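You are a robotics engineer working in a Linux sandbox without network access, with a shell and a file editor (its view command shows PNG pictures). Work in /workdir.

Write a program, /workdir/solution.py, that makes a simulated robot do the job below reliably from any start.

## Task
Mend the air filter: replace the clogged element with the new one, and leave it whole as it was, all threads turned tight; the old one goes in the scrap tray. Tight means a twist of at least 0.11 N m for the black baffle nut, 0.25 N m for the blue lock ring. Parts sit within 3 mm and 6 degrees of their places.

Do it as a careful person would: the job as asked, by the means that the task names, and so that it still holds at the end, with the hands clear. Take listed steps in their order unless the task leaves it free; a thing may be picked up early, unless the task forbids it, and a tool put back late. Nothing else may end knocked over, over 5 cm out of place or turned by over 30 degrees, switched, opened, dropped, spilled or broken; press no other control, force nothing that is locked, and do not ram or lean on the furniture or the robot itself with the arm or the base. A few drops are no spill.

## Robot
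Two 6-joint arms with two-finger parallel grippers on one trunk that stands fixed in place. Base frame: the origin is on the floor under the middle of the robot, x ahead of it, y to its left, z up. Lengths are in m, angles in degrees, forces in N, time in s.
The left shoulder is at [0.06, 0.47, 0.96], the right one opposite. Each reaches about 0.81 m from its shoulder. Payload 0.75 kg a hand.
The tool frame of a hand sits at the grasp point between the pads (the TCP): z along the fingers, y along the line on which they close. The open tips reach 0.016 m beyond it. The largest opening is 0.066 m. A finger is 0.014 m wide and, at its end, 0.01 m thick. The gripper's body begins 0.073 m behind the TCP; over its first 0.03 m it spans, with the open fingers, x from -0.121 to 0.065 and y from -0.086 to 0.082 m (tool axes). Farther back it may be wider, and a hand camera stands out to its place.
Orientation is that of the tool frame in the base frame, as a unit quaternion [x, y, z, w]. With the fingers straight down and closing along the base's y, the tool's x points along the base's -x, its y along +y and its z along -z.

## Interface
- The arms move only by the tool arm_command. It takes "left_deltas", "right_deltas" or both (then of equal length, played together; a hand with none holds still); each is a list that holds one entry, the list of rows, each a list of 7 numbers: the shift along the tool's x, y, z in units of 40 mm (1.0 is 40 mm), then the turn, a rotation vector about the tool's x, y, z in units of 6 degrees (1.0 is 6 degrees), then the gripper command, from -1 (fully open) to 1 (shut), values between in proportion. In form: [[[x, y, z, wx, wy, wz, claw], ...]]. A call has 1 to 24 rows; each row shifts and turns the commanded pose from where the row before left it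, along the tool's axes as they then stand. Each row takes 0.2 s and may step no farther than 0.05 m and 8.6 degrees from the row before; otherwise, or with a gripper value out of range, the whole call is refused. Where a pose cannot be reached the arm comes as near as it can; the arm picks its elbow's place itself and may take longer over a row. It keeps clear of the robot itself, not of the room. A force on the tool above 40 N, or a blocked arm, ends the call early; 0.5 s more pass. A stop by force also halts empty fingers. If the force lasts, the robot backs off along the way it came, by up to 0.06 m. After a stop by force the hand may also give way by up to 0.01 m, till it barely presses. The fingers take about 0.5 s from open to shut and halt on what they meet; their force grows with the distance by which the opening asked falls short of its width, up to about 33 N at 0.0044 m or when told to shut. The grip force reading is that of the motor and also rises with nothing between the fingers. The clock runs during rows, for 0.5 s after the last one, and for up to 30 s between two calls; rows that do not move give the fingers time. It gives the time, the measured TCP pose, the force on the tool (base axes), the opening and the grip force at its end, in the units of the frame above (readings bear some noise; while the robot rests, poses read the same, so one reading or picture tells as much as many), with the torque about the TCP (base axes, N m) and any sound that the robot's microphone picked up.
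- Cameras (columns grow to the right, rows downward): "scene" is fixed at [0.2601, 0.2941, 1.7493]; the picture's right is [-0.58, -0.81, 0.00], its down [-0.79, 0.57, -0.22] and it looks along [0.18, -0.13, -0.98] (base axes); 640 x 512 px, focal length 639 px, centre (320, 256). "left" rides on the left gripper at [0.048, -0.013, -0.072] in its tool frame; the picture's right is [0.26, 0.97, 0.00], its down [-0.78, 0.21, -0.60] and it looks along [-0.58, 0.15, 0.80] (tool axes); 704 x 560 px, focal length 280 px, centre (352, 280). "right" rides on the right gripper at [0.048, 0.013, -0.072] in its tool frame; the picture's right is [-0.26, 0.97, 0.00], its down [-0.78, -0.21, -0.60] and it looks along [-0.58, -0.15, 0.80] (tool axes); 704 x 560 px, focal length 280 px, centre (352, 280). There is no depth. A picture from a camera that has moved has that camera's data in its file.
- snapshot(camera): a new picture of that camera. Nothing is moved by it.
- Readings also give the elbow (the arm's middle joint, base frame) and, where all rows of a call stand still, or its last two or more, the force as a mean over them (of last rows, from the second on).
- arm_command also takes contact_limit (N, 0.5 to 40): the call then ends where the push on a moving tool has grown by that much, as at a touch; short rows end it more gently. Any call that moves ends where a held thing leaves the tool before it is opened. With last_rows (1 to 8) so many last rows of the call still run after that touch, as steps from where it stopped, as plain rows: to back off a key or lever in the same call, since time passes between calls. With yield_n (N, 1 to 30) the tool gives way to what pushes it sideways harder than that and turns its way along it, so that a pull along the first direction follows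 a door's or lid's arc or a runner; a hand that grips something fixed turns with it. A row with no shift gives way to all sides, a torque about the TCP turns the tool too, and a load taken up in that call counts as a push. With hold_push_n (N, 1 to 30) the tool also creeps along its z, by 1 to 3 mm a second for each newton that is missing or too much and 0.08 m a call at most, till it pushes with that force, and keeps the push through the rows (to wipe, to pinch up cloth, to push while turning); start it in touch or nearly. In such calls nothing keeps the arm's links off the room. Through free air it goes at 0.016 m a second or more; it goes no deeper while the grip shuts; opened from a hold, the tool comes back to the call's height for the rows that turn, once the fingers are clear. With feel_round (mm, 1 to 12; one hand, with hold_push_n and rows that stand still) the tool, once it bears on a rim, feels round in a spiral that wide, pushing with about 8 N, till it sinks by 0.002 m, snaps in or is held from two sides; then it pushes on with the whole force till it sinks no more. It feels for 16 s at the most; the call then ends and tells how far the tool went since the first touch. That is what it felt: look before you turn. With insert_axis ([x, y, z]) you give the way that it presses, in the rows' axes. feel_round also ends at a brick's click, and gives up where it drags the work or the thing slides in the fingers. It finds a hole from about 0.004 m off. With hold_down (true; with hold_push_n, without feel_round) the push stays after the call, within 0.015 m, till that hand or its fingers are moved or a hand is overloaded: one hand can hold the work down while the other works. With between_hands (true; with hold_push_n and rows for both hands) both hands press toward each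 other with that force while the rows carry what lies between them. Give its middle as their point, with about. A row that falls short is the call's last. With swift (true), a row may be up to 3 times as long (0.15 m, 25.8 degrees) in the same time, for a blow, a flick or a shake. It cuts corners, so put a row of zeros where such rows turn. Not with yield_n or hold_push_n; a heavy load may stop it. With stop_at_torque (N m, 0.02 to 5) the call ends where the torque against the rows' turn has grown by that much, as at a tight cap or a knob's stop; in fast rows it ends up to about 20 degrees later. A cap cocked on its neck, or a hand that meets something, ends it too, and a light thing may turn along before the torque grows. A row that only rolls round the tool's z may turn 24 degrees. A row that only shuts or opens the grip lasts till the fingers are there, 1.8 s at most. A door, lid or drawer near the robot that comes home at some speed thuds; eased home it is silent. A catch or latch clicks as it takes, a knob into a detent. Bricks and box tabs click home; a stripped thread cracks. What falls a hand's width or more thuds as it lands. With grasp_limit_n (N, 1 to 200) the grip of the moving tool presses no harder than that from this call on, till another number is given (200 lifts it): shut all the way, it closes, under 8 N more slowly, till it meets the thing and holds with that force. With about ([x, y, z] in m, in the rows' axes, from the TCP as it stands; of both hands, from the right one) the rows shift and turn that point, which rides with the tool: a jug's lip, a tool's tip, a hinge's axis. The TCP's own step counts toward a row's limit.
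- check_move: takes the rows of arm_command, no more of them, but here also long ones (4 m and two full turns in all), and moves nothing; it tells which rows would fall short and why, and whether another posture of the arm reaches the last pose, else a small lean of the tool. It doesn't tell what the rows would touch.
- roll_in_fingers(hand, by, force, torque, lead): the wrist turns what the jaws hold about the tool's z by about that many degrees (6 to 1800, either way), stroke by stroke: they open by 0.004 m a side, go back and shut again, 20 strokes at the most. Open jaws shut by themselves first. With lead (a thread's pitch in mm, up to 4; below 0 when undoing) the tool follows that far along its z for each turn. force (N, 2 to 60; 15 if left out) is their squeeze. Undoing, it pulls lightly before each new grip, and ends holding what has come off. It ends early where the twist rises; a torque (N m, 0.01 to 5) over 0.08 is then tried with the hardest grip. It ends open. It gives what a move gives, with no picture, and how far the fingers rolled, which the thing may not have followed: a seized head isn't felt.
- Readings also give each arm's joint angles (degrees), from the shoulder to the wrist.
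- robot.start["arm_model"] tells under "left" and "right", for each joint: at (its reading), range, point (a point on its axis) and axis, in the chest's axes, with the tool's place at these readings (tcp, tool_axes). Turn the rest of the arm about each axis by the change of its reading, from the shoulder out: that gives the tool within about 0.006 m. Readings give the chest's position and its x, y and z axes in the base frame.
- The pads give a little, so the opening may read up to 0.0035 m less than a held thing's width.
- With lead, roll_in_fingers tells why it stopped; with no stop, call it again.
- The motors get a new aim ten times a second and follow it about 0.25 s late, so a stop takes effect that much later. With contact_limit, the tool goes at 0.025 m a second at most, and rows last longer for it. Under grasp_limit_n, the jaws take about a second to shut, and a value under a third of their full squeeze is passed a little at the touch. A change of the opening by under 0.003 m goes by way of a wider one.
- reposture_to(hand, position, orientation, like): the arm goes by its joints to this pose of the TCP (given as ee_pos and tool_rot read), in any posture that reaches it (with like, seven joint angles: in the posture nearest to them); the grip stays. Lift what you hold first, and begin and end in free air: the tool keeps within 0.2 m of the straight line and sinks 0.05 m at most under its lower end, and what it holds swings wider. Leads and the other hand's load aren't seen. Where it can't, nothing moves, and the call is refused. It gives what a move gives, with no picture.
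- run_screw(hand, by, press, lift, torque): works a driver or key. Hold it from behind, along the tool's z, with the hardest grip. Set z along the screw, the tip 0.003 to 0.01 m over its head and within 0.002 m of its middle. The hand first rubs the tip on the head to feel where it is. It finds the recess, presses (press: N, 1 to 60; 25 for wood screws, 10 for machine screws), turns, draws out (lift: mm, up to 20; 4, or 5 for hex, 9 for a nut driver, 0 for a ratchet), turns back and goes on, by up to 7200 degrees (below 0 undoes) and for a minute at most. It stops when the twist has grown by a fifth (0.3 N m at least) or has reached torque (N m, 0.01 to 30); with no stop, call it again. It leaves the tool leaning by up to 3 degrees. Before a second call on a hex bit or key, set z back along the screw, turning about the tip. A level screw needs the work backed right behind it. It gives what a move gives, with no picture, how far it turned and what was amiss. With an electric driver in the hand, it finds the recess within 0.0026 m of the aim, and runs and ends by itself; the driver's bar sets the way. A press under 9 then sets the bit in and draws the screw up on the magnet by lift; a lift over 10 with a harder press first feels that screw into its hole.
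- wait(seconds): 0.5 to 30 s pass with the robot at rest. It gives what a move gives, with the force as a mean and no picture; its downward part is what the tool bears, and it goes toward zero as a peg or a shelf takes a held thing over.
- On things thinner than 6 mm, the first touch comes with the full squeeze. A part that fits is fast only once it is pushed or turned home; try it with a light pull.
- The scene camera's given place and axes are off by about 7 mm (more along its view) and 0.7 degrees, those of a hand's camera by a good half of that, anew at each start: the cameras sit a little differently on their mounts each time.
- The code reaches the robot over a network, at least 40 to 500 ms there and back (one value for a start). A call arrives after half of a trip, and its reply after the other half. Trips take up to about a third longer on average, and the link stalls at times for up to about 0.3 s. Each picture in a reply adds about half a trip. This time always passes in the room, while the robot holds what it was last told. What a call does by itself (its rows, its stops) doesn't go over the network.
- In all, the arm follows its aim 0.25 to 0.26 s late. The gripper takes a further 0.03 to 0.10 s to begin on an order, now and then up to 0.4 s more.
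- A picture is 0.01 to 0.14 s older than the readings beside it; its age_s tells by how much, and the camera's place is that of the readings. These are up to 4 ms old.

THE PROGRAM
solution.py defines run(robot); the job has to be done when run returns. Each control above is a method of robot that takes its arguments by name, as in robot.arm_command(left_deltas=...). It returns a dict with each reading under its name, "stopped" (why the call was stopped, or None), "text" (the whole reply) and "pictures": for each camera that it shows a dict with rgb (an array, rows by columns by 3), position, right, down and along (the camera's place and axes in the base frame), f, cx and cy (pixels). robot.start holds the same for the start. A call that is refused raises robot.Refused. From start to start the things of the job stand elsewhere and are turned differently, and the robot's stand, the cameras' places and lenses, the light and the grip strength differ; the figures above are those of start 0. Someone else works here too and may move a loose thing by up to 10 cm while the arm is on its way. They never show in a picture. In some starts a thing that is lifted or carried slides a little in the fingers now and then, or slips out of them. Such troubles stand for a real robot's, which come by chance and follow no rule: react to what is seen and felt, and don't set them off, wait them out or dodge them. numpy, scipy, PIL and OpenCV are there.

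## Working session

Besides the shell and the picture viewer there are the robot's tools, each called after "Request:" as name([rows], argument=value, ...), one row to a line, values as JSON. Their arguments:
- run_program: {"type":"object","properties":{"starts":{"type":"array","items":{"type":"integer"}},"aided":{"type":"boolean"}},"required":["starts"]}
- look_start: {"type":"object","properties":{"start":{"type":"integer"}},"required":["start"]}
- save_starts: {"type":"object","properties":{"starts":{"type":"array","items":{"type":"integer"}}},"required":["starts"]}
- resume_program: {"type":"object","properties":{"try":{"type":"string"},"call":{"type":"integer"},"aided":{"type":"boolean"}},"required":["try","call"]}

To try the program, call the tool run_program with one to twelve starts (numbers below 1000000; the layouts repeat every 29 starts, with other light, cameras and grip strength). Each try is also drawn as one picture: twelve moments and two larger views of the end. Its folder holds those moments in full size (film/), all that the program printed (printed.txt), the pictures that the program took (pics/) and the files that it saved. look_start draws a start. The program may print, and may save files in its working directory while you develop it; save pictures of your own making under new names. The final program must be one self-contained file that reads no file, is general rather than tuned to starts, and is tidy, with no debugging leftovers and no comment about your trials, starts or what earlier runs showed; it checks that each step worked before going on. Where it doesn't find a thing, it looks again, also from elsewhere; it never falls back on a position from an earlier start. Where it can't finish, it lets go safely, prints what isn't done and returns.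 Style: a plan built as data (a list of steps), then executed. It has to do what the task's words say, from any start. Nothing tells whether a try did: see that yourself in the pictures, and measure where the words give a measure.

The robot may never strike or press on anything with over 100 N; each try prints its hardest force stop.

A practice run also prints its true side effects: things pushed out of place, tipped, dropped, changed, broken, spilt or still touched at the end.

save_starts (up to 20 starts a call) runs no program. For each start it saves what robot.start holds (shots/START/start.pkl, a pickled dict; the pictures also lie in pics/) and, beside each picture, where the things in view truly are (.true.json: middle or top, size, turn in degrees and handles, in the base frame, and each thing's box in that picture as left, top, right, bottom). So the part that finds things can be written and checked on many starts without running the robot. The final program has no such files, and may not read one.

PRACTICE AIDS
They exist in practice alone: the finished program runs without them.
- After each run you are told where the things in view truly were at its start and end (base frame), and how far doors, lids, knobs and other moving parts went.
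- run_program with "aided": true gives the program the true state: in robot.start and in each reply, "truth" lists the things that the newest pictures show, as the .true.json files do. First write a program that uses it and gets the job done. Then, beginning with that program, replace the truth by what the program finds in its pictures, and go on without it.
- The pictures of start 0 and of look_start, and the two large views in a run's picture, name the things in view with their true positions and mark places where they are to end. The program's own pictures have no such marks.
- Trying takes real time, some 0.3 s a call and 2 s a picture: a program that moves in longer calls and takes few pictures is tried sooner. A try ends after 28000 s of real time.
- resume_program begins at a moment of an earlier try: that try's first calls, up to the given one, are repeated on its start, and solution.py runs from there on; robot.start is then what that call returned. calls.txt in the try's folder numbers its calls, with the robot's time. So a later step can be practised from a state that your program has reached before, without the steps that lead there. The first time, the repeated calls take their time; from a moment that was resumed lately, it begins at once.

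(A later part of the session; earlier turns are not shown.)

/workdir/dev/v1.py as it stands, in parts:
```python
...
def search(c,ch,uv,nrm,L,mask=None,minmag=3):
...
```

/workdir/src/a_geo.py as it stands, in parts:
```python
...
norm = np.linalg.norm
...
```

```bash
cd /workdir; cat src/e_job.py
```

```text
# ---------------------------------------------------------------- the job

PINCH = 0.008        # the pads bear this far beyond the TCP
OVER_STUD = 0.112    # a part held this high clears the filter's stud
STROKE = 150         # the wrist's reading at either end of a stroke
LIGHT, FIRM, HARDEST = 10, 20, 200       # grips


class Job:
    """What is known of the bench, and the steps of the job."""

    def __init__(self, robot):
        self.robot = robot
        self.arms = [Arm(robot, "left"), Arm(robot, "right")]
        self.hand = self.arms[0]
        element = dict(grip_height=0.028, width=0.0236, lying_tilt=90, rest=0.059, leeway=0.003, reversible=True)
        self.parts = {
            "bowl": Part("bowl", "blue", RING + BOWL + DRAIN, bowl_model, bowl_model,
                         grip_height=0.050, width=0.0368, lying_tilt=100, rest=0.0544, leeway=0.0035, sink=0.005),
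            "nut": Part("baffle nut", "black", NUT, nut_model, nut_model,
                        grip_height=0.021, width=0.0215, lying_tilt=103, rest=0.095, leeway=0.0005),
            "old": Part("clogged element", "brown", ELEMENT, element_model, close_element_model, **element),
            "new": Part("new element", "white", ELEMENT, element_model, close_element_model, **element),
        }
        self.threads = {
            "ring": Thread("lock ring", self.parts["bowl"], ring_model,
                           grip_height=0.0206, width=0.0577, pitch=0.002, seat=RING_SEAT, twist=0.56),
            "nut": Thread("baffle nut", self.parts["nut"], nut_model,
                          grip_height=0.0225, width=0.0215, pitch=0.001, seat=0.089, twist=0.28),
        }
        for thread in self.threads.values():
            thread.part.pose = standing(thread.seat * UP)
        self.parts["old"].pose = standing(element["rest"] * UP)
        self.tray, self.rim = None, []
        self.free = np.zeros(GRID.shape[:2], bool)       # where bare bench has been seen
        self.blocked = np.zeros(GRID.shape[:2], bool)

    # -------- seeing

    def on_axis(self):
        """The columns that stand on the filter's axis."""
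        columns = [(0.016, 0.05, 0.06), (0.004, 0.06, 0.104)]
        for part in self.parts.values():
            if part.on_filter and all(arm.load is not part for arm in self.arms):
                columns += [(radius + 0.002, low + part.pose[2, 3], high + part.pose[2, 3] + 0.003)
                            for radius, low, high in part.columns]
        return columns

    def look(self, arm):
        """Take a picture, and bring the hold on a carried part, the arm's place and the map up to date."""
        view = arm.look()
        if arm.load:
            self.measure_hold(arm, view)
            view.blind |= covered(view, apply(arm.load.pose, arm.load.points)) > 0
        arm.placed = arm.place_by(view, base_model(self.on_axis()))
        if arm.load:
            arm.load.pose = arm.tool @ arm.hold
        if arm.calibrated:
            self.free |= from_above(view, "green", 0.0)[0] > 0.9
        return view

    def measure_hold(self, arm, view):
        """Find how a carried part sits in the fingers; it may have slid."""
        tool, part, fits = arm.tool, arm.load, []
        for slide in (0, -0.003, 0.003, -0.006, 0.006, -0.009, -0.012):
            guess = raised(tool @ arm.hold, slide)
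            fits.append(Fit(view, part.close_model, guess, [0.003, 0.0006, 0.003, 0.008, 0.06, 1e-4], (8, 5, 3, 2)))
            if fits[0].support > 0.8:
                break
        best = max(fits, key=lambda fit: fit.support - 0.05 * (fit is not fits[0]))
        if best.support > 0.55:
            arm.hold = inv(tool) @ best.pose
        part.pose = tool @ arm.hold
        return best.support

    def sight(self, view, part):
        """Update a part's pose from a view: near where it was, else anywhere on the bench or on the filter."""
        found = [(0.0, None)] if part.pose is None else [fit_part(view, part, part.pose)]
        if found[0][0] < (0.6 if part.on_filter else 0.8):
            found.append(search_part(view, part))
            if part.lost:
                found += [fit_part(view, part, standing((part.rest + extra) * UP)) for extra in (0, 0.005, 0.01)]
        support, pose = max(found, key=lambda fit: fit[0])
        if support < 0.5 or support < 0.62 and pose[2, 3] < 0.04:
            return False
        part.pose, part.lost = pose, False
        return True

    def stations(self, near):
        """Poses from which to search the bench, those for a last known place first."""
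        home = unit(sum(arm.shoulder for arm in self.arms) * (1, 1, 0))
        side = np.cross(UP, home)
        places = [0.06 * home + across * side for across in (0.0, -0.15, 0.15, -0.3, 0.3)]
        if near is not None:
            places.sort(key=lambda place: norm(place[:2] - near[:2]))
        for height, turns in ((0.2, (0, 100)), (0.17, (-100, 165))):
            for place in places:
                arm = min(self.arms, key=lambda arm: norm(place - arm.shoulder) - 0.1 * (arm is self.hand))
                reach = (place - arm.shoulder) * (1, 1, 0)
                point = place - unit(reach) * max(0.0, norm(reach) - 0.54)
                for turn in turns:
                    yield arm, pointing_down(point + height * UP, arm.bearing(point) + turn)

    def hunt(self, name, near, found):
        """Look from one station after another until found(view) holds."""
        for arm, tool in self.stations(near):
            if not any(other.load for other in self.arms if other is not arm):
                self.travel(arm, tool)
                if found(self.look(arm)):
                    return
        raise Trouble(f"the {name} is nowhere to be seen")

    def locate(self, part):
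        near = None if part.pose is None else part.pose[:3, 3]
        self.hunt(part.name, near, lambda view: self.sight(view, part))

    def sight_tray(self, view):
        corners = find_tray(view)
        if corners is not None:
            self.tray = corners.mean(0)
            self.rim = np.linspace(corners, np.roll(corners, 1, 0), 8, endpoint=False).reshape(-1, 3)
        return corners is not None

    # -------- room to move

    def things(self, without=None):
        """What stands on the bench, as columns (x, y, radius, top)."""
        things = [(0, 0, 0.043, 0.046), (0, 0, 0.026, 0.06), (0, -0.028, 0.066, 0.014), (0, 0.028, 0.066, 0.014),
                  (0, 0, 0.016, 0.105)]
        if self.tray is not None:
            things += [(*self.tray[:2], 0.075, 0.004), *((x, y, 0.008, 0.03) for x, y, _ in self.rim)]
        for part in self.parts.values():
            if part.pose is not None and part is not without and all(arm.load is not part for arm in self.arms):
                points = apply(part.pose, part.points)
                middle = points[:, :2].mean(0)
                things.append((*middle, norm(points[:, :2] - middle, axis=1).max(), points[:, 2].max()))
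        return np.array(things)

    def room(self):
        """For each cell, how far it lies within the bench that is bare or bears known things."""
        known = ndimage.binary_closing(self.free, iterations=2)
        for x, y, radius, _ in self.things():
            known |= norm(GRID[..., :2] - (x, y), axis=-1) < radius + 0.02
        known &= ~self.blocked
        return CELL * (ndimage.distance_transform_edt(known) - ndimage.distance_transform_edt(~known))

    def best_pose(self, arm, options, part):
        """Of (cost, tool pose, ...) the cheapest in reach at which the hand clears all but part, or None."""
        things, room, rated = self.things(part), self.room(), []
        shape = np.r_[hand_points(part.gape), hand_points(part.gape) - 0.04 * UP]
        for cost, tool, *rest in options:
            points = apply(tool, shape)
            aside = norm(points[:, None, :2] - things[:, :2], axis=2) - things[:, 2]
            gap = np.maximum(aside, points[:, 2:] - things[:, 3]).min()
            if gap > 0.001 and points[:, 2].min() > 0.0005:
                gap = min(gap, apply(arm.bench, points)[:, 0].min() - TRUNK_FRONT)
                cells = ((points[:, :2] - GRID[0, 0, :2]) / CELL).T
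                overhang = excess(0.015, ndimage.map_coordinates(room, cells, order=1, mode="nearest"))
                wrist = abs(wrap(yaw_of(tool) - arm.bearing(tool[:3, 3])))
                cost += 400 * excess(0.018, gap) + 30 * overhang.max() + 30 * overhang.mean() + wrist / 300
                rated.append((cost, tool, *rest))
        for option in sorted(rated, key=lambda option: option[0]):
            margins = 0.005 * unit(option[1][:3, 3] - arm.shoulder), 0.04 * UP
            if all(arm.solve(frame(origin=margin) @ option[1]) is not None for margin in margins):
                return option
        return None

    def free_spots(self, part, takers):
        """(cost, place) on the bare bench, near the filter, where these arms can set a part down and take it up."""
        places, things, room = GRID[..., :2], self.things(part), self.room()
        aside = norm(places[..., None, :] - things[:, :2], axis=-1) - things[:, 2]
        score = (2 * np.minimum(np.minimum(room, aside.min(-1)), part.radius + 0.02) + 0.6 * np.minimum(room, 0.09)
                 + 0.6 * np.minimum(aside[..., things[:, 3] > 0.07].min(-1), 0.11)
                 + 0.5 * np.minimum(aside.min(-1), 0.06) - 0.15 * norm(places, axis=-1))
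        for arm in takers:
            reach = norm(places - arm.shoulder[:2], axis=-1)
            score -= 3 * excess(0.28, reach) + 3 * excess(reach, 0.555) + 0.3 * excess(reach, 0.47)
        score -= 1.5 * excess(TRUNK_FRONT + 0.12, apply(self.hand.bench, GRID)[..., 0])
        score[np.minimum(room, aside.min(-1)) < part.radius + 0.004] = -np.inf
        spots = []
        while len(spots) < 12 and score.max() > -np.inf:
            spots.append((-100 * score.max(), GRID.reshape(-1, 3)[score.argmax()]))
            score[norm(GRID - spots[-1][1], axis=-1) < 0.04] = -np.inf
        return spots

    # -------- moving

    def rest(self, arm):
        """Take a hand up and back, away from the work."""
        middle = sum(other.shoulder for other in self.arms) / 2
        across = unit(arm.shoulder - middle)
        ahead = unit(-middle - across * (-middle @ across) - UP * -middle[2])
        place = arm.shoulder + 0.3 * ahead - 0.06 * across + 0.06 * UP
        if norm(arm.tool[:3, 3] - place) > 0.05:
            self.rise(arm, arm.tool)
            arm.move(pointing_down(place, arm.bearing(place)))

    def safe_height(self, arm, tool):
        """The TCP's height at which the hand and its load pass over everything."""
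        points = hand_points(OPEN)
        if arm.load:
            points = np.r_[points, apply(arm.hold, arm.load.points)]
        return self.things()[:, 3].max() + 0.022 - min((points @ pose[2, :3]).min() for pose in (tool, arm.tool))

    def rise(self, arm, toward):
        lack = self.safe_height(arm, toward) - arm.tool[2, 3]
        if lack > 0.008:
            arm.move(arm.in_reach(raised(arm.tool, lack)), step=0.015)

    def travel(self, arm, tool):
        """Go over everything to a pose, or to the place above it if it lies lower."""
        for other in self.arms:
            if other is not arm:
                self.rest(other)
        self.rise(arm, tool)
        arm.move(arm.in_reach(raised(tool, max(0.0, self.safe_height(arm, tool) - tool[2, 3]))))

    def press(self, arm, tool, step):
        """Go down to a pose, and on beyond it by a few such steps until something holds the hand up."""
        for depth in np.arange(4) * step + step - 0.001:
            if arm.move(raised(tool, -depth), step=0.003, learn=False)[2] < -0.001 - 0.65 * step:
                return

    def withdraw(self, arm, part):
        """Let go and draw the fingers back along themselves until they are clear of the part."""
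        arm.ease()
        arm.open(part.gape)
        part.turn += yaw_of(arm.tool)
        arm.move(arm.in_reach(arm.tool @ frame(origin=-(part.height - part.grip_height + 0.035) * UP)), step=0.01)

    # -------- taking up and setting down

    def grasps(self, part, leans):
        """The ways to take a part as it stands or lies: (cost, tool pose). To hold it askew costs more."""
        axis, tilt, ways = part.pose[:3, 2], tilt_of(part.pose), []
        middle = apply(part.pose, (part.grip_height - PINCH) * UP if tilt < 45 else part.waist) + 0.002 * UP * (tilt > 45)
        heading = math.degrees(math.atan2(axis[1], axis[0]))
        for yaw in (heading, heading + 180) if 12 < tilt < 168 else range(0, 360, 15):
            for lean in leans:
                tool = pointing_down(middle, yaw) @ frame(turned((0, lean, 0))) @ frame(origin=-PINCH * UP)
                along = -tool[:3, 2] @ axis
                ways.append((math.degrees(math.acos(np.clip(abs(along) if part.reversible else along, -1, 1))) / 10, tool))
        return ways

    def pick(self, arm, part, tool):
        """Take a part up with the planned grasp, unless it is no longer as the plan had it."""
        planned = part.pose
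        self.travel(arm, pointing_down(tool[:3, 3], yaw_of(tool)))
        arm.open(OPEN)
        hover = part.height - part.grip_height + TIP + 0.012
        for back, must_see in ((hover, True), (0.0, True), (0.0, False)):
            if not self.sight(self.look(arm), part) and must_see:
                return self.locate(part)
            shift = apply(part.pose, part.waist) - apply(planned, part.waist)
            if norm(shift) > 0.015 or abs(part.pose[:3, 2] @ planned[:3, 2]) < 0.96:
                return
            aim = frame(origin=shift) @ tool @ frame(origin=-back * UP)
            if back:
                arm.open(part.gape)
                if tilt_of(tool) < 179:
                    self.travel(arm, aim)
                arm.move(arm.in_reach(aim), step=0.015)
            elif norm(aim[:3, 3] - arm.tool[:3, 3]) > 0.0012:
                arm.move(aim, step=0.01, within=0.0008)
        arm.shut(FIRM, part.width)
        hold = inv(arm.tool) @ part.pose
        if part.reversible and hold[2, 2] > 0:
            hold = hold @ frame(turned((0, 180, 0)), part.height * UP)
        hold[1, 3], axis = 0.0, unit(hold[:3, 2] * (1, 0, 1))
        hold[:3, :3] = np.c_[np.cross((0, -1, 0), axis), (0, -1, 0), axis]
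        arm.load, arm.hold = part, hold
        part.turn -= yaw_of(arm.tool)
        lift = OVER_STUD - part.pose[2, 3] if part.on_filter else 0.03
        arm.move(arm.in_reach(raised(arm.tool, max(lift, 0.01))), step=0.005)
        self.look(arm)

    def set_down(self, arm, spots):
        """Stand the carried part at one of spots(), or as nearly upright as the hand can turn it."""
        part = arm.load
        for _ in range(4):
            _, tool, resting = self.plan_place(arm, spots())
            self.travel(arm, tool)
            view = self.look(arm)
            bare, seen = from_above(view, "green", 0.0)
            near = norm(GRID[..., :2] - resting[:2, 3], axis=-1) < part.radius + 0.008
            taken = near & seen & (bare + from_above(view, "yellow", 0.0)[0] < 0.5)
            if taken.sum() < 8:
                break
            self.blocked |= taken
        arm.move(raised(resting @ inv(arm.hold), 0.02), step=0.015)
        self.look(arm)
        self.press(arm, resting @ inv(arm.hold), 0.0035)
        part.pose = arm.tool @ arm.hold
        self.withdraw(arm, part)

    def plan_place(self, arm, spots):
        """(cost, tool pose, part's pose) for resting the carried part at the best of these spots."""
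        part, options = arm.load, []
        tilts = {np.sign(arm.slant) * max(0.0, abs(arm.slant) - lean) for lean in (52, 44, 36, 28, 15)}
        for tilt in tilts:
            for cost, spot in spots:
                for yaw in range(0, 360, 15):
                    resting = standing(spot, yaw) @ part.resting(tilt)
                    options.append((cost + abs(tilt) / 4, resting @ inv(arm.hold), resting))
        option = self.best_pose(arm, options, part)
        if option is None:
            raise Trouble(f"the {arm.name} hand cannot set the {part.name} down")
        return option

    def fetch(self, part):
        """Get a part into the working hand, gripped along its axis; if need be, stand it up or hand it on first."""
        for _ in range(10):
            if self.hand.load is part and abs(self.hand.slant) < 15:
                return
            holders = [arm for arm in self.arms if arm.load]
            if holders:
                self.put_by(holders[0])
            elif part.pose is None or part.lost:
                self.locate(part)
            else:
                self.pick(*self.plan_pick(part))
        raise Trouble(f"the {part.name} could not be taken up")

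    def plan_pick(self, part):
        """(arm, part, tool pose): the working hand from straight above if it can, else the nearer hand."""
        arms = sorted(self.arms, key=lambda arm: norm(arm.shoulder - part.pose[:3, 3]) - 0.05 * (arm is self.hand))
        ways = [(arm, (0, 15, -15, 28, -28, 38, -38, 46, -46)) for arm in arms]
        for arm, leans in [(self.hand, [0])] * (tilt_of(part.pose) < 12) + ways:
            option = self.best_pose(arm, self.grasps(part, leans), part)
            if option is not None:
                return arm, part, option[1]
        part.lost = True
        raise Trouble(f"neither hand can reach the {part.name}")

    def put_by(self, arm):
        """Set the carried part down on a free spot that the working hand reaches."""
        part = arm.load
        self.set_down(arm, lambda: self.free_spots(part, {arm, self.hand}))
        self.confirm(arm, part)

    def confirm(self, arm, part):
        """See where a part has come to rest."""
        if not self.sight(self.look(arm), part):
            self.locate(part)

    # -------- threads

    def thread_height(self, thread):
        """Look, and return the height of a part on its thread."""
        part, view = thread.part, self.look(self.hand)
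        fits = [Fit(view, thread.model, standing((0, 0, part.pose[2, 3] + shift)), [4e-4, 4e-4, 0.003, 0.004, 0.004, 1e-4])
                for shift in (-0.002, 0, 0.002)]
        fit = max(fits, key=lambda fit: fit.count)
        if fit.support < 0.55:
            raise Trouble(f"the {thread.name} is not seen on its thread")
        part.pose = standing(fit.pose[2, 3] * UP)
        return fit.pose[2, 3]

    def over_thread(self, thread, wrist, above=0.0):
        place = (thread.part.pose[2, 3] + thread.grip_height + above) * UP
        return pointing_down(place, self.hand.bearing(place) + wrist)

    def straddle(self, thread, wrist):
        """Bring the open fingers down round a threaded part."""
        arm = self.hand
        self.travel(arm, self.over_thread(thread, wrist))
        arm.open(OPEN)
        for above in (0.03, 0.012):
            self.look(arm)
            arm.move(self.over_thread(thread, wrist, above), step=0.01, within=0.0015)

    def grip_thread(self, thread, wrist, force):
        self.hand.move(self.over_thread(thread, wrist), step=0.005, within=0.0008)
        self.hand.shut(force, thread.width)

    def swing_back(self, thread, start):
        self.hand.open(min(OPEN, thread.width + 0.024))
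        self.hand.roll(start)

    # -------- the steps

    def survey(self):
        """Find the filter: in the first pictures, else with each hand held out in one direction after another."""
        stations = [(arm, bearing) for bearing in (0, 35, -35) for arm in self.arms]
        views = [View(picture) for picture in self.robot.start["pictures"].values()]
        while not any(arm.state[6:].any() for arm in self.arms):
            support, pose = max((find_filter(view, BENCH_HEIGHTS) for view in views), key=lambda found: found[0])
            if support > 0.6:
                for arm in self.arms:
                    arm.state[6:] = *pose[:3, 3], yaw_of(pose)
            elif stations:
                arm, bearing = stations.pop(0)
                heading = bearing - 30 * np.sign(arm.shoulder[1])
                arm.move(pointing_down(arm.shoulder + turned((0, 0, heading)) @ (0.4, 0, 0.08), heading))
                views = [arm.look(), View(self.robot.snapshot(camera="scene")["pictures"]["scene"])]
            else:
                raise Trouble("the filter is nowhere to be seen")
        self.hand = min(self.arms, key=lambda arm: norm(arm.shoulder))
        for arm in sorted(self.arms, key=lambda arm: arm is self.hand):
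            self.calibrate(arm)

    def calibrate(self, arm):
        """Learn where the camera sits on the hand and where the hand is against the filter's plate."""
        toward = unit(arm.shoulder * (1, 1, 0))
        place = toward * max(0.02, norm(arm.shoulder[:2]) - 0.5) + 0.2 * UP
        good, mounted = 0, False
        for turn in (0, 60, -60, 30, -30, 110, -110) if arm is self.hand else (0, 40, -40, 20, -20, 0):
            self.travel(arm, pointing_down(place, arm.bearing(place) + turn))
            mounted = mounted or arm.find_mount()
            if mounted and not arm.calibrated:
                view = arm.look()
                support, pose = find_filter(view, (-0.02, 0.0, 0.02))
                arm.calibrated = support > 0.6 and arm.place_by(view, base_model(self.on_axis()), pose)
            if arm.calibrated:
                view = self.look(arm)
                good += arm.placed
                self.sight_tray(view)
                if good > 1 or self.parts["new"].pose is None:
                    self.sight(view, self.parts["new"])
            if good == 3:
                return
        if not good:
            raise Trouble(f"the {arm.name} hand's camera does not make out the filter's plate")

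    def find_the_rest(self):
        if self.tray is None:
            self.hunt("scrap tray", None, self.sight_tray)
        if self.parts["new"].pose is None:
            self.locate(self.parts["new"])

    def unscrew(self, key):
        """Turn a part back, stroke by stroke, until it is well off its seat and rises no more."""
        thread = self.threads[key]
        if self.hand.load or not thread.part.on_filter:
            return
        self.straddle(thread, -STROKE)
        heights = [self.thread_height(thread)]
        if not thread.gauged:
            thread.seat, thread.gauged = heights[0], True
        for _ in range(16):
            self.grip_thread(thread, -STROKE, FIRM if heights[-1] - thread.seat > 0.6 * thread.pitch else HARDEST)
            self.hand.roll(STROKE)
            self.swing_back(thread, -STROKE)
            heights.append(self.thread_height(thread))
            if len(heights) > 2 and heights[-1] - thread.seat > 0.003 and heights[-1] - heights[-3] < 0.7 * thread.pitch:
                thread.part.rest = np.mean(heights[-2:])
                return
        raise Trouble(f"the {thread.name} does not come off its thread")

    def set_aside(self, key):
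        part = self.parts[key]
        if part.on_filter or self.hand.load is part:
            self.fetch(part)
            self.put_by(self.hand)
        if part.on_filter:
            raise Trouble(f"the {part.name} is still on the filter")

    def in_tray(self, part):
        return not part.on_filter and norm(part.pose[:2, 3] - self.tray[:2]) < 0.045

    def scrap(self, key):
        part, arm = self.parts[key], self.hand
        if arm.load is part or not self.in_tray(part):
            self.fetch(part)
            self.travel(arm, self.plan_place(arm, [(0, self.tray)])[1])
            if not self.sight_tray(self.look(arm)):
                self.hunt("scrap tray", self.tray, self.sight_tray)
            self.set_down(arm, lambda: [(0, self.tray + 0.004 * UP)])
        self.travel(arm, pointing_down(self.tray + 0.17 * UP, yaw_of(arm.tool)))
        self.sight_tray(self.look(arm))
        self.confirm(arm, part)
        if not self.in_tray(part):
            raise Trouble(f"the {part.name} is not in the scrap tray")

    def mount(self, key):
        """Lower a part over the filter's stud until it bears, and let go only when it is seen to sit there."""
        part, arm = self.parts[key], self.hand
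        self.fetch(part)
        yaw = arm.bearing((0, 0)) + np.clip(wrap(-part.turn - arm.bearing((0, 0))), -90, 90)

        def at(height, nudge=(0, 0)):
            spin = turn_of((pointing_down((0, 0, 0), yaw) @ arm.hold)[:3, :3])[2]
            return standing((*nudge, height), spin) @ inv(arm.hold)

        self.travel(arm, at(OVER_STUD))
        for nudge in ((0, 0), (0, 0), (0.0015, 0), (-0.0015, 0), (0, 0.0015), (0, -0.0015)):
            for height in np.linspace(OVER_STUD, part.rest + 0.008, 3):
                self.look(arm)
                arm.move(at(height, nudge), step=0.006, within=0.0008)
            self.press(arm, at(part.rest - part.sink, nudge), 0.0015)
            self.look(arm)
            if part.sits:
                break
            arm.move(raised(arm.tool, OVER_STUD - part.pose[2, 3]), step=0.006)
        else:
            raise Trouble(f"the {part.name} does not go down onto its seat")
        self.withdraw(arm, part)
        part.lost = True
        self.confirm(arm, part)
        if not part.on_filter or part.pose[2, 3] > part.rest + 0.004:
            raise Trouble(f"the {part.name} does not stay in its place")

    def tighten(self, thread):
        """Turn a seated part on in small steps and let go. Returns whether the twist was reached."""
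        arm, most = self.hand, 0.0
        self.grip_thread(thread, STROKE, HARDEST)
        for count in range(30):
            arm.roll(arm.command[5] - 2.5)
            most = max(most, arm.twist())
            if most >= thread.twist or (count > 8 and most < 0.1):
                break
        self.swing_back(thread, STROKE)
        return most >= thread.twist

    def screw_tight(self, key):
        thread = self.threads[key]
        self.straddle(thread, STROKE)
        heights = [self.thread_height(thread)]
        while len(heights) < 6 or heights[-6] - heights[-1] > thread.pitch:
            self.grip_thread(thread, STROKE, LIGHT)
            free = self.hand.roll(-STROKE, stop_at_torque=0.1)
            self.swing_back(thread, STROKE)
            heights.append(self.thread_height(thread))
            stalled = not free or heights[-2] - heights[-1] < 0.4 * thread.pitch
            if stalled and heights[-1] - thread.seat < 0.002 and self.tighten(thread):
                return
        raise Trouble(f"the {thread.name} does not run home on its thread")

    def clear_hands(self):
        for arm in self.arms:
            self.rest(arm)
            if arm.tool[2, 3] < self.safe_height(arm, arm.tool):
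                raise Trouble(f"the {arm.name} hand is not clear of the work")

    # -------- when a step goes wrong

    def recover(self):
        """Stop pressing, get the hands up and find again whatever has fallen."""
        for arm in self.arms:
            arm.ease()
            if not arm.load:
                arm.open(OPEN)
            if arm.calibrated:
                self.rise(arm, arm.tool)
        for arm in self.arms:
            if arm.load and arm is not self.hand:
                self.put_by(arm)
        for part in self.parts.values():
            if part.lost:
                self.confirm(min(self.arms, key=lambda arm: norm(arm.tool[:3, 3] - part.pose[:3, 3])), part)

    def let_go(self):
        """Stand whatever is still held on the bench and take the hands away."""
        for arm in self.arms:
            if arm.load:
                self.put_by(arm)
            arm.open(OPEN)
        if self.hand.calibrated:
            self.clear_hands()
```

```bash
cd /workdir; cat src/f_run.py dev/dbg.py dev/x0.py dev/x7.py dev/ed.py dev/sum.py dev/lib.py dev/mk.sh; cat dev/t10.py; ls runs | tail -30
```

```text
# ---------------------------------------------------------------- the plan

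ATTEMPTS = 5

# Each step: its words, what is done, and what is done first when it has to be tried again.
PLAN = [
    ("find the filter", (Job.survey,), []),
    ("find the scrap tray and the new element", (Job.find_the_rest,), []),
    ("unscrew the lock ring", (Job.unscrew, "ring"), []),
    ("set the bowl and its ring aside", (Job.set_aside, "bowl"), []),
    ("unscrew the baffle nut", (Job.unscrew, "nut"), []),
    ("set the baffle nut aside", (Job.set_aside, "nut"), []),
    ("put the clogged element in the scrap tray", (Job.scrap, "old"), []),
    ("put the new element on the filter", (Job.mount, "new"), []),
    ("put the baffle nut on the stud", (Job.mount, "nut"), []),
    ("turn the baffle nut tight", (Job.screw_tight, "nut"), [(Job.unscrew, "nut"), (Job.mount, "nut")]),
    ("put the bowl and its ring back", (Job.mount, "bowl"), []),
    ("turn the lock ring tight", (Job.screw_tight, "ring"), [(Job.unscrew, "ring"), (Job.mount, "bowl")]),
    ("see that the clogged element still lies in the scrap tray", (Job.scrap, "old"), []),
    ("take the hands clear", (Job.clear_hands,), []),
]


def carry_out(job, words, action, repair):
    """Do one step, recovering and trying again where it goes wrong. Returns whether it was done."""
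    actions = [action]
    for _ in range(ATTEMPTS):
        try:
            for method, *arguments in actions:
                method(job, *arguments)
            return True
        except (Trouble, job.robot.Refused) as trouble:
            print(f"Trying to {words}: {trouble}.")
            actions = [(Job.recover,), *repair, action]
    return False


def run(robot):
    job = Job(robot)
    for number, step in enumerate(PLAN):
        if not carry_out(job, *step):
            carry_out(job, "let go", (Job.let_go,), [])
            print("Not done:", "; ".join(words for words, *_ in PLAN[number:]) + ".")
            return
    print("The filter is mended and the clogged element is in the scrap tray.")

import pickle, time, os
np.set_printoptions(precision=2, suppress=True, linewidth=170)
def mm(v): return np.round(np.asarray(v)*1000,1).tolist()
class D: job=None; calls=0; F=None; log=[]; truth={}; t=0; out=None; step=''
def P(*a):
    D.out=D.out or open('dbg.txt','w'); print(f'{D.t:.0f}/{D.calls}',*a,file=D.out,flush=True)
def state(arm,tag=''):
    T=arm.tool; r=arm.reply; h=arm.name
    P(tag,h[0],mm(T[:3,3]),'lean %.1f'%(180-tilt_of(T)),'q6 %.1f'%arm.joints[5],'lag',np.round(arm.command-arm.joints-arm.sag,1).tolist(),'op',mm(arm.opening),r[h+'_grasp_force'],'Tz',r[h+'_ft_torque'][2],(r['stopped'] or '')[:70])
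NAMES={'bowl':'blue lock ring','baffle nut':'black baffle nut','clogged element':'clogged element','new element':'new element'}
def tstr(part):
    t=D.truth.get(NAMES[part.name])
    if not t or D.F is None: return ''
    return f" TRUE {np.round((np.array(t['centre'][:2])-D.F)*1000).tolist()} foot {(t['foot_top_z'][0]-.74)*1000:.0f} tilt {t['tilt']} yaw {t['yaw']}"
def pstr(p): return 'None' if p is None else f'{mm(p[:3,3])} tilt {tilt_of(p):.1f}'
class Spy:
    def __init__(s,robot): s.r=robot; s.start=robot.start; s.Refused=robot.Refused; s.see(robot.start)
    def see(s,r):
        D.t=r.get('time',D.t)
        if r.get('truth'):
            D.truth={t['name']:t for t in r['truth']}
            if D.F is None and 'yellow swirl ring' in D.truth: D.F=np.array(D.truth['yellow swirl ring']['centre'][:2])
        for l in r['text'].split('\n'):
            if not l.startswith(('left_','right_','chest','time')) and 'stopped' not in l and l.strip() and 'truth' not in l and 'picture' not in l and 'taken' not in l and 'joints allow' not in l and 'stops so far' not in l: P('   text:',l[:150])
        return r
    def __getattr__(s,n):
        def call(**k):
            D.calls+=1; return s.see(getattr(s.r,n)(**k))
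        return call
def hook(cls,name,after):
    f=getattr(cls,name)
    def g(self,*a,**k):
        try: r=f(self,*a,**k)
        except Trouble as e:
            if not getattr(e,'told',0): P('TROUBLE in',name,e); e.told=1
            raise
        after(self,r,*a,**k); return r
    g.__name__=name; setattr(cls,name,g); return g
def _look(job,v,arm):
    D.log.append(dict(tag=f'{D.t:.0f} {D.step[:22]}',pose=v.pose.copy(),tool=arm.tool,mount=arm.mount,opening=arm.opening,f=v.f,centre=v.centre,blind=np.packbits(v.blind),hand=arm.name,rgb=cv2.imencode('.jpg',v.rgb,[1,96])[1].tobytes(),hold=arm.hold if arm.load else None,load=arm.load and arm.load.name,F=D.F,truth={n:t for n,t in D.truth.items() if n in (*NAMES.values(),'clear filter bowl','scrap tray')}))
    if not arm.placed and 'ring' not in D.step and 'nut' not in D.step: pass
_place=Arm.place_by
def place_by(arm,*a):
    was=arm.tool[:3,3]; r=_place(arm,*a); jump=arm.tool[:3,3]-was
    if norm(jump)>.002: P(f'  #{len(D.log)} jump',mm(jump))
    return r
Arm.place_by=place_by
hook(Job,'look',_look)
hook(Job,'measure_hold',lambda job,r,arm,v:P(f'  #{len(D.log)} hold',mm(arm.hold[:3,3]),'%.1f'%math.degrees(math.atan2(arm.hold[0,2],-arm.hold[2,2])),'s %.2f'%r,'at',pstr(arm.load.pose),tstr(arm.load)))
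hook(Job,'sight',lambda job,r,v,part:P(f'  #{len(D.log)-1} sight',part.name,r,pstr(part.pose),tstr(part)))
hook(Job,'sight_tray',lambda job,r,v:P(f'  #{len(D.log)-1} tray',r,job.tray))
hook(Job,'thread_height',lambda job,r,t:P(f'  #{len(D.log)-1} height',mm(r),tstr(t.part)))
hook(Job,'press',lambda job,r,arm,tool,d:state(arm,f'  press aim {mm(tool[:3,3])}'))
hook(Job,'pick',lambda job,r,arm,part,tool:P(' pick',part.name,arm.name,bool(arm.load),mm(tool[:3,3]),'yaw %.0f lean %.0f'%(yaw_of(tool),180-tilt_of(tool))))
hook(Job,'plan_place',lambda job,r,*a:P('  place cost %.1f'%r[0],pstr(r[2]),'yaw %.0f lean %.0f'%(yaw_of(r[1]),180-tilt_of(r[1]))))
hook(Arm,'shut',lambda arm,r,*a:state(arm,'   shut'))
D.tw=[]
hook(Arm,'twist',lambda arm,r:D.tw.append(r))
def _tight(job,r,t): P('  tighten',r,D.tw); D.tw=[]
hook(Job,'tighten',_tight)
hook(Arm,'roll',lambda arm,r,*a,**k:None if r else state(arm,'  stroke stop'))
hook(Job,'recover',lambda job,r:P(' recovered'))
hook(Arm,'move',lambda *a,**k:None)
_play=Arm.play
def play(arm,*a,**k):
    try: return _play(arm,*a,**k)
    except Trouble as e: state(arm,'  STOP'); raise
Arm.play=play
hook(Arm,'find_mount',lambda arm,r:P('  mount',arm.name,r,mm(arm.mount[:3,3])))
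def _step(words,f,k):
    def g(job,*a):
        D.job=job; D.step=words
        for arm in job.arms: arm.robot=None
        rb=job.robot; job.robot=None
        pickle.dump(dict(job={n:v for n,v in job.__dict__.items() if n in('tray','rim','free','blocked')},hand=job.arms.index(job.hand),parts={n:p.pose for n,p in job.parts.items()},more={n:(p.rest,p.turn) for n,p in job.parts.items()},seats={n:(t.seat,t.gauged) for n,t in job.threads.items()},
            arms=[{n:v for n,v in arm.__dict__.items() if n not in('robot','fit','load','reply','move')} for arm in job.arms],F=D.F,calls=D.calls),open(f'step{k}.pkl' if not os.path.exists(f'step{k}.pkl') else f'step{k}_{D.calls}.pkl','wb'))
        job.robot=rb
        for arm in job.arms: arm.robot=rb
        P('STEP',k,words,'real %.0f'%(time.time()-D.t0))
        try: return getattr(job,f.__name__)(*a)
        except Trouble as e:
            if not getattr(e,'told',0): P('TROUBLE',e)
            raise
    return g
RESUME=None
_run=run; _init=Job.__init__
def _resumed(job,robot):
    if RESUME:
        st=pickle.load(open(f'/workdir/runs/{RESUME[0]}/step{RESUME[1]}.pkl','rb')); now=robot.start
        robot.start=pickle.load(open(f'/workdir/runs/{RESUME[0]}/start.pkl','rb')); _init(job,robot)
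        job.__dict__.update(st['job']); job.hand=job.arms[st['hand']]; D.F=st['F']; D.calls=st['calls']
        for n,p in st['parts'].items(): job.parts[n].pose=p
        for n,p in st.get('more',{}).items(): job.parts[n].rest,job.parts[n].turn=p
        for n,p in st.get('seats',{}).items(): job.threads[n].seat,job.threads[n].gauged=p
        for arm,a in zip(job.arms,st['arms']): arm.__dict__.update(a); arm.read(now)
    else: _init(job,robot)
    pickle.dump(robot.start,open('start.pkl','wb'))
Job.__init__=_resumed
def run(robot):
    D.t0=time.time()
    def nothing(job): pass
    Job.nothing=nothing
    PLAN.append(('end',(nothing,),[]))
    PLAN[:]=[(w,(_step(w,f,k),*a),rep) for k,(w,(f,*a),rep) in enumerate(PLAN)]
    if RESUME: del PLAN[:int(str(RESUME[1]).split('_')[0])]
    try: _run(Spy(robot))
    finally:
        pickle.dump(D.log,open('log.pkl','wb')); P({n:(t['centre'],t['tilt']) for n,t in D.truth.items() if n in NAMES.values()}); P('END real %.0f'%(time.time()-D.t0))


# deliberate drops
class Quit(Exception): pass
def drop(job,arm):
    part=arm.load; row=lambda c:{arm.name+'_deltas':[[[0]*6+[c]]]}
    job.robot.arm_command(**row(max(-1,1-2*(part.width+.012)/OPEN)))
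    job.robot.arm_command(**{arm.name+'_deltas':[[[0]*6+[max(-1,1-2*(part.width+.012)/OPEN)]]*3]}); 
    arm.claw=max(-1,1-2*(part.width+.012)/OPEN); x,y,_=arm.tool[:3,3]; arm.load=None
    part.pose,part.lost=standing((x,y,part.rest*(math.hypot(x,y)<.015))),True
    job.robot.wait(seconds=2)
    job.robot.snapshot(camera=arm.name); job.robot.snapshot(camera='scene')
    P('DROPPED',part.name,'from',mm(arm.tool[:3,3]),tstr(part), D.truth.get('clear filter bowl',{}) if part.name=='bowl' else '')
    if D.truth[NAMES[part.name]]['centre'][2]<.7: raise Quit
def fetch(job,part):
    if not carry_out(job,'fetch',(lambda job:job.fetch(part),),[]): raise Quit
    arm=job.hand; P('FETCHED',tstr(part),mm(arm.hold[:3,3]),'slant %.1f'%arm.slant)
def drops(job,key,cases):
    part=job.parts[key]; arm=job.hand
    for where,h in cases:
        fetch(job,part)
        if where=='axis':
            def at(z): return standing((0,0,z),turn_of((pointing_down((0,0,0),arm.bearing((0,0)))@arm.hold)[:3,:3])[2])@inv(arm.hold)
            job.travel(arm,at(OVER_STUD)); job.look(arm); arm.move(at(max(OVER_STUD,part.rest+h)),within=.0015); job.look(arm); arm.move(at(part.rest+h),step=.006,within=.0015)
        elif where=='side':
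            spot=unit(job.free_spots(part,{arm})[0][1])*h
            tool=standing(spot+.127*UP,turn_of((pointing_down((0,0,0),arm.bearing((0,0)))@arm.hold)[:3,:3])[2])@inv(arm.hold)
            job.travel(arm,tool)
        else:
            tool=job.plan_place(arm,job.free_spots(part,{arm}))[1]
            job.travel(arm,raised(tool,h)); arm.move(arm.in_reach(raised(tool,h)))
        drop(job,arm)
        carry_out(job,'recover',(Job.recover,),[])
    fetch(job,part)

def displace(job,part,home,rng):
    for n in range(150):
        a=rng.uniform(0,2*np.pi); p=home[:3,3]*(1,1,0)+rng.uniform(.05,.1)*np.array([np.cos(a),np.sin(a),0])
        th=job.things(part); gap=(norm(th[:,:2]-p[:2],axis=1)-th[:,2]).min()-part.radius
        room=ndimage.map_coordinates(job.room(),((p[:2]-GRID[0,0,:2])/CELL)[:,None],order=1,mode='nearest')[0]-part.radius
        reach=min(norm((p-arm.shoulder)[:2]) for arm in job.arms)
        if gap<.008 or room<.012 or apply(job.hand.bench,p)[0]<.225: continue
        if min(gap,room-.015,.585-reach)>.025 and n<40: continue
        for arm in job.arms:
            if norm((p-arm.shoulder)[:2])>.66 or norm((part.pose[:3,3]-arm.shoulder)[:2])>.66: continue
            for lean in (0,25,-25):
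                o=job.best_pose(arm,job.grasps(part,[lean]),part)
                if not o: continue
                hold=inv(o[1])@part.pose
                q=job.best_pose(arm,[(0,standing(p,y)@inv(hold)) for y in range(0,360,15)],part)
                if not q or q[0]>6: continue
                job.pick(arm,part,o[1])
                if not arm.load: return False
                job.set_down(arm,lambda:[(0,p)]); job.look(arm)
                P('MOVED',part.name,'home',mm(home[:2,3]),'gap %.0f room %.0f reach %.0f'%(gap*1e3,room*1e3,reach*1e3),tstr(part)); return True
    return False
def exp(job):
    for step in PLAN0[2:7]: assert carry_out(job,*step)
    rng=np.random.default_rng(int(abs(job.tray).sum()*1e6)); homes={k:p.pose for k,p in job.parts.items()}
    try:
        for key in ('new','nut','new','nut','bowl','new','nut'):
            part=job.parts[key]
            try:
                if not displace(job,part,homes[key],rng): P('NOMOVE',key); continue
            except Trouble as e:
                P('HARNESS',e); job.blocked[:]=False; carry_out(job,'recover',(Job.recover,),[]); job.let_go(); continue
            job.blocked[:]=False
            job.travel(job.hand,pointing_down(.17*UP,job.hand.bearing((0,0))))
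            part.pose=homes[key]; fetch(job,part)
            job.put_by(job.hand)
            if key=='nut': homes[key]=part.pose
            if key=='new' and norm(part.pose[:2,3]-homes[key][:2,3])>.1 and norm((homes[key][:3,3]-job.hand.shoulder)[:2])>.56:
                fetch(job,part); job.set_down(job.hand,lambda:job.free_spots(part,job.arms)); job.confirm(job.hand,part)
    except Quit: P('QUIT')
Job.exp=exp; PLAN0=PLAN[:]
PLAN[2:]=[('exp',(exp,),[])]
_co=carry_out
def carry_out(job,words,*a):
    if words!='exp': return _co(job,words,*a)
    try: a[0][0](job)
    except Trouble as e: P('EXP ENDED',e)
    return True
def sub(path, old, new):
    s=open(path).read(); assert s.count(old)==1,(path,old[:60],s.count(old)); open(path,'w').write(s.replace(old,new))
def redo(path, name, new):
    """replace a def (method or function) by name"""
    import re
    s=open(path).read(); m=re.search(r'^( *)def '+name+r'\(',s,re.M); assert m,name
    ind=len(m[1]); lines=s[m.start():].split('\n'); n=1
    while n<len(lines) and (not lines[n].strip() or len(lines[n])-len(lines[n].lstrip())>ind): n+=1
    while not lines[n-1].strip(): n-=1
    open(path,'w').write(s[:m.start()]+new.strip('\n')+'\n'+'\n'.join(lines[n:]))
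A='src/a_geo.py';B='src/b_vis.py';C='src/c_arm.py';D='src/d_bench.py';E='src/e_job.py';F='src/f_run.py'
import re,sys,glob
for d in sorted(glob.glob('/workdir/runs/'+sys.argv[1])):
    print('==',d.split('/')[-1]); step='';h=[];hold=[]
    for l in open(d+'/dbg.txt'):
        l=l.strip()
        if ' STEP ' in l:
            if h and len(sys.argv)>2: print('  ',step,h)
            step=l.split('STEP')[1].split()[0]; h=[]
        m=re.search(r'height (\S+) ',l)
        if m: h.append(float(m[1]))
        if 'tighten' in l: print('   s'+step,'tighten',l.split('tighten')[1].strip()[-60:],'n',len(h),'dz %.1f'%(h[0]-h[-1]))
        elif re.search('TROUBLE|STOP|text|pick .*False',l) or (re.search('sight .* False',l) and step not in '01'): print('   s'+step,l[:170])
        m=re.search(r'(sight .* True|hold .* at) \[(\S+), (\S+), (\S+)\] tilt (\S+)  TRUE \[(\S+), (\S+)\] foot (\S+) tilt (\S+)',l)
        if m and float(m[9])<10:
            e=((float(m[2])-float(m[6]))**2+(float(m[3])-float(m[7]))**2)**.5
            if e>6: print('   s'+step,'OFF',l[:150])
import glob,pickle,json,sys,time
src=''.join(open(f).read() for f in sorted(glob.glob('/workdir/src/[a-y]_*.py')))
exec(compile(src,'src','exec'))
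np.set_printoptions(precision=2,suppress=True,linewidth=170)
def mm(v): return np.round(np.asarray(v)*1000,1).tolist()
def logview(l):
    rgb=l["rgb"]
    if isinstance(rgb,bytes): rgb=cv2.imdecode(np.frombuffer(rgb,np.uint8),1)
    P=l['pose']; v=View(dict(rgb=rgb,f=l['f'],cx=l['centre'][0],cy=l['centre'][1],right=P[:3,0],down=P[:3,1],along=P[:3,2],position=P[:3,3]))
    v.blind=np.unpackbits(l['blind']).reshape(v.blind.shape).astype(bool); return v
def truths(s):
    T={}
    for f in glob.glob(f'/workdir/shots/{s}/**/*.true.json',recursive=True):
        d=json.load(open(f)); d=d if isinstance(d,list) else d.get('things',d)
        for t in d: T[t['name']]=t
    return T
def start(s): return pickle.load(open(f'/workdir/shots/{s}/start.pkl','rb'))
def draw(v,model,pose,scale=3,size=70,col=(0,0,255),im=None):
    rel=inv(v.pose)@pose; c=v.project(apply(pose,[0,0,.01])); x0,y0=(c-size).astype(int)
    if im is None: im=cv2.warpAffine(v.rgb[:,:,::-1],np.array([[scale,0,-x0*scale+(scale-1)/2],[0,scale,-y0*scale+(scale-1)/2]],float),(2*size*scale,2*size*scale),flags=cv2.INTER_CUBIC)
    for ch,o in model(inv(rel)[:3,3]):
        for p in outline_in(v,rel,o)[0]: cv2.circle(im,tuple(((p-(x0,y0))*scale-.5).round().astype(int).tolist()),1,col,-1)
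    return im
def sheet(ims,cols,path='/tmp/m.png'):
    ims=list(ims)
    while len(ims)%cols: ims.append(ims[0]*0)
    cv2.imwrite(path,np.vstack([np.hstack(ims[i:i+cols]) for i in range(0,len(ims),cols)]))
import re,types
def parts(): 
    class R: pass
    job=Job.__new__(Job); ini=Arm.__init__; Arm.__init__=lambda *a:None
    Job.__init__(job,None); Arm.__init__=ini; return job
def cases(pattern):
    out=[]
    for d in sorted(glob.glob('/workdir/runs/'+pattern)):
        try: L=pickle.load(open(d+'/log.pkl','rb'))
        except Exception: continue
        step=''
        for l in open(d+'/dbg.txt'):
            if ' STEP ' in l: step=l
            m=re.search(r'#(\d+) (sight|hold|height) (.*) TRUE \[(\S+), (\S+)\] foot (\S+) tilt (\S+)',l)
            if not m: continue
            i=int(m[1]); txt=m[3] if m[2]=='sight' else step
            key='bowl' if 'bowl' in txt or 'ring' in txt else 'nut' if 'nut' in txt else 'old' if 'clogged' in txt else 'new'
            if i<len(L): out.append(dict(run=d.split('/')[-1],i=i,kind=m[2],key=key,p=np.array([float(m[4]),float(m[5]),float(m[6])])/1000,tilt=float(m[7]),l=L[i]))
    return out
def fingers_only(v,l):
    a=Arm.__new__(Arm); a.mount=l['mount']; v.blind[:]=False
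    for piece in finger_hulls(l['opening']): v.blind|=covered(v,apply(v.pose@inv(l['mount']),piece))>0
    return v
#!/bin/bash
cd /workdir; cat src/[a-y]_*.py dev/dbg.py "$1" > solution.py; python3 -c "import ast;ast.parse(open('/workdir/solution.py').read())"
exec(open('/workdir/dev/lib.py').read())
job=parts(); nut=job.parts['nut']; ims=[]
for r,idx in (('029_start211',(90,91)),('029_start305',(149,150))):
    L=pickle.load(open(f'runs/{r}/log.pkl','rb'))
    for i in idx:
        v=logview(L[i]); p=np.array([*(np.array(L[i]['truth']['black baffle nut']['centre'][:2])-L[i]['F']),0])
        for tilt in (0,180):
            s,pose=fit_part(v,nut,standing(p)@nut.resting(tilt),.016); print(r,i,tilt,'%.2f'%s,mm(pose[:3,3]))
            ims.append(draw(v,nut.model,pose,scale=4,size=40))
L=pickle.load(open('runs/029_start302/log.pkl','rb')); l=L[98]; v=logview(l)
im=v.rgb[:,:,::-1].copy(); rel=inv(v.pose)
for ch,o in base_model([(0.016, 0.05, 0.06), (0.004, 0.06, 0.104)])(v.pose[:3,3]):
    for p in outline_in(v,rel,o)[0]: cv2.circle(im,tuple(p.round().astype(int).tolist()),1,(0,0,255),-1)
sheet(ims,4); a=cv2.imread('/tmp/m.png'); cv2.imwrite('/tmp/m.png',np.hstack([a,cv2.resize(im,(805,640))]))
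026_start209
026_start210
026_start211
027_start12
027_start123
027_start204
027_start205
027_start206
028_start300
028_start301
028_start302
028_start303
028_start304
028_start305
028_start306
028_start307
028_start308
028_start309
028_start310
028_start311
029_start133
029_start200
029_start204
029_start211
029_start300
029_start302
029_start303
029_start305
029_start307
029_start309
```

```bash
cd /workdir; grep -h "DROPPED baffle" runs/*/dbg.txt | sed 's/.*DROPPED//' | cut -c1-130; echo; grep -h "DROPPED" runs/*/dbg.txt | wc -l; cat dev/t8.py | head -40; nproc; grep -l "slipped" runs/*/printed.txt | wc -l; grep -h "slipped" runs/*/printed.txt | sort | uniq -c
```

```text
 baffle nut from [0.9, -0.0, 129.1]  TRUE [0.0, 0.0] foot 95 tilt 0 yaw 88.0 
 baffle nut from [-0.2, 0.3, 139.4]  TRUE [0.0, 0.0] foot 95 tilt 0 yaw 89.0 
 baffle nut from [90.2, 262.1, 63.9]  TRUE [91.0, 262.0] foot 0 tilt 0 yaw 93.0 
 baffle nut from [-1.3, 0.9, 150.4]  TRUE [0.0, 0.0] foot 95 tilt 0 yaw 63.0 
 baffle nut from [78.5, 261.9, 144.6]  TRUE [80.0, 262.0] foot 0 tilt 0 yaw 78.0 
 baffle nut from [0.2, 1.4, 138.3]  TRUE [0.0, 0.0] foot 95 tilt 0 yaw 45.0 

45
exec(open('/workdir/dev/lib.py').read())
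ims=[]
for r in sys.argv[1:]:
    L=pickle.load(open(f'runs/{r}/log.pkl','rb')); got=[]
    for i,l in enumerate(L):
        t=l['truth'].get('clear filter bowl'); rg=l['truth'].get('blue lock ring')
        if not t or not rg or t['tilt']<60 or l['load']: continue
        p=np.array([*(np.array(t['centre'][:2])-l['F']),.02]); v=logview(l); c=v.project(p)
        if v.sees(c) : got.append((norm(p-v.pose[:3,3])+.0004*norm(c-v.centre),i,c,t,rg))
    got.sort(key=lambda g:g[0])
    for d,i,c,t,rg in (got[:1]+got[len(got)//4:len(got)//4+1] if got else []):
        v=logview(L[i]); s=75; k=3; x0,y0=(c-s).astype(int)
        im=cv2.warpAffine(v.rgb[:,:,::-1],np.array([[k,0,-x0*k],[0,k,-y0*k]],float),(2*s*k,2*s*k),flags=cv2.INTER_CUBIC)
        cv2.putText(im,f"{r[4:]} #{i} b{t['tilt']} r{rg['tilt']}",(4,16),0,.55,(0,0,255),1); ims.append(im)
        print(r,i,t['centre'],t['tilt'],rg['centre'],rg['tilt'])
sheet(ims,4)
2
6
      2 Trying to fetch: the bowl slipped out of the fingers.
      3 Trying to put the bowl and its ring back: the bowl slipped out of the fingers.
      2 Trying to set the bowl and its ring aside: the bowl slipped out of the fingers.
```

```bash
cd /workdir; for d in runs/02[4-9]*; do [ -f $d/dbg.txt ] && grep -H "jump" $d/dbg.txt | awk -v d=$d '{print}' ; done | python3 -c "
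import sys,re,numpy as np
R=[]
for l in sys.stdin:
    m=re.search(r'runs/(\S+)/dbg.txt:(\d+)/(\d+)\s+#(\d+) jump \[(.*)\]',l)
    v=np.array(eval('['+m[5]+']')); 
    if int(m[4])>9: R.append((np.linalg.norm(v),m[1],int(m[4]),v.tolist()))
R.sort(reverse=True); print(len(R))
for r in R[:25]: print(r)
"; grep -n "#9[5-9] \|#10[0-3] \|STOP" runs/029_start302/dbg.txt | cut -c1-200 | head -40
```

```text
147
(np.float64(13.944532978913276), '029_start302', 98, [-9.7, 9.0, 4.4])
(np.float64(7.365459931328117), '027_start204', 49, [-4.0, -6.0, -1.5])
(np.float64(7.1909665553387185), '026_start204', 49, [-3.9, -5.9, -1.3])
(np.float64(7.179136438319026), '027_start206', 57, [2.3, 6.8, -0.1])
(np.float64(7.1182863106228025), '029_start307', 45, [-2.1, 4.5, 5.1])
(np.float64(6.530696746902278), '029_start204', 53, [-2.0, -6.1, -1.2])
(np.float64(6.313477647065839), '025_start3', 30, [0.3, 2.9, -5.6])
(np.float64(5.593746508378798), '025_start3', 34, [0.2, 2.5, -5.0])
(np.float64(5.342284155677232), '029_start307', 86, [-3.0, -3.5, -2.7])
(np.float64(5.32634959423431), '025_start3', 26, [0.7, 2.2, -4.8])
(np.float64(5.0931326312987375), '029_start300', 146, [-3.2, -2.7, -2.9])
(np.float64(4.8999999999999995), '025_start3', 22, [1.2, 2.4, -4.1])
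(np.float64(4.768647607026545), '026_start201', 56, [-1.3, -1.6, -4.3])
(np.float64(4.72652091923859), '025_start127', 57, [-0.3, 0.4, -4.7])
(np.float64(4.676537180435969), '029_start200', 49, [-2.1, -1.5, -3.9])
(np.float64(4.580392996239515), '029_start305', 147, [1.2, -2.7, -3.5])
(np.float64(4.561797891182818), '029_start300', 145, [2.7, 2.6, 2.6])
(np.float64(4.5166359162544865), '029_start305', 18, [-1.0, -4.4, 0.2])
(np.float64(4.465422712353221), '027_start206', 68, [0.9, -4.3, 0.8])
(np.float64(4.4294469180700204), '025_start3', 42, [0.8, 2.3, -3.7])
(np.float64(4.301162633521313), '027_start205', 156, [3.5, -2.4, -0.7])
(np.float64(4.295346318982905), '024_start127', 57, [-0.8, 1.0, -4.1])
(np.float64(4.167733196834941), '025_start3', 31, [-0.4, -1.1, 4.0])
(np.float64(4.110960958218893), '025_start3', 35, [-0.5, -1.2, 3.9])
(np.float64(4.053393639902248), '029_start305', 44, [-2.7, -2.5, -1.7])
165:639/381   #95 sight baffle nut True [8.0, 315.5, 4.4] tilt 1.2  TRUE [7.0, 314.0] foot 0 tilt 0 yaw 113.0
166:643/384   #96 sight baffle nut True [8.1, 315.8, 3.1] tilt 1.5  TRUE [7.0, 314.0] foot 0 tilt 0 yaw 113.0
168:656/392   #97 hold [-1.5, -0.1, 20.5] 1.7 s 1.00 at [11.0, 316.5, 33.9] tilt 2.3  TRUE [9.0, 315.0] foot 31 tilt 1 yaw 113.0
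171:661/395   #98 hold [-1.5, -0.1, 20.4] 1.8 s 0.95 at [-38.5, 241.0, 124.4] tilt 1.1  TRUE [-39.0, 242.0] foot 120 tilt 2 yaw 128.0
172:661/395   #98 jump [-9.7, 9.0, 4.4]
173:664/397   #99 hold [-1.5, -0.1, 20.5] 1.6 s 0.79 at [-40.8, 235.9, 20.9] tilt 0.5  TRUE [-35.0, 230.0] foot 7 tilt 3 yaw 144.0
174:667/398   STOP l [-38.5, 234.8, 31.5] lean 1.1 q6 32.4 lag [0.5, 0.6, -0.5, 1.0, 0.0, -1.7] op 21.5 19.6 Tz -0.07 stopped in row 10 (left hand): the force on the tool passed its limit 
179:675/404   #100 hold [-1.2, -0.1, 18.3] 3.1 s 1.00 at [3.6, 315.8, 130.0] tilt 1.0  TRUE [15.0, 309.0] foot 120 tilt 2 yaw 129.0
180:679/406   #101 hold [-1.2, -0.0, 18.1] 3.3 s 1.00 at [5.1, 316.5, 19.0] tilt 0.5  TRUE [14.0, 310.0] foot 4 tilt 3 yaw 128.0
181:681/407   STOP l [10.8, 315.0, 32.4] lean 2.7 q6 0.5 lag [0.2, 0.3, -0.0, 0.4, 0.3, -0.6] op 21.4 19.9 Tz 0.05 stopped in row 9 (left hand): the force on the tool passed its limit a
```

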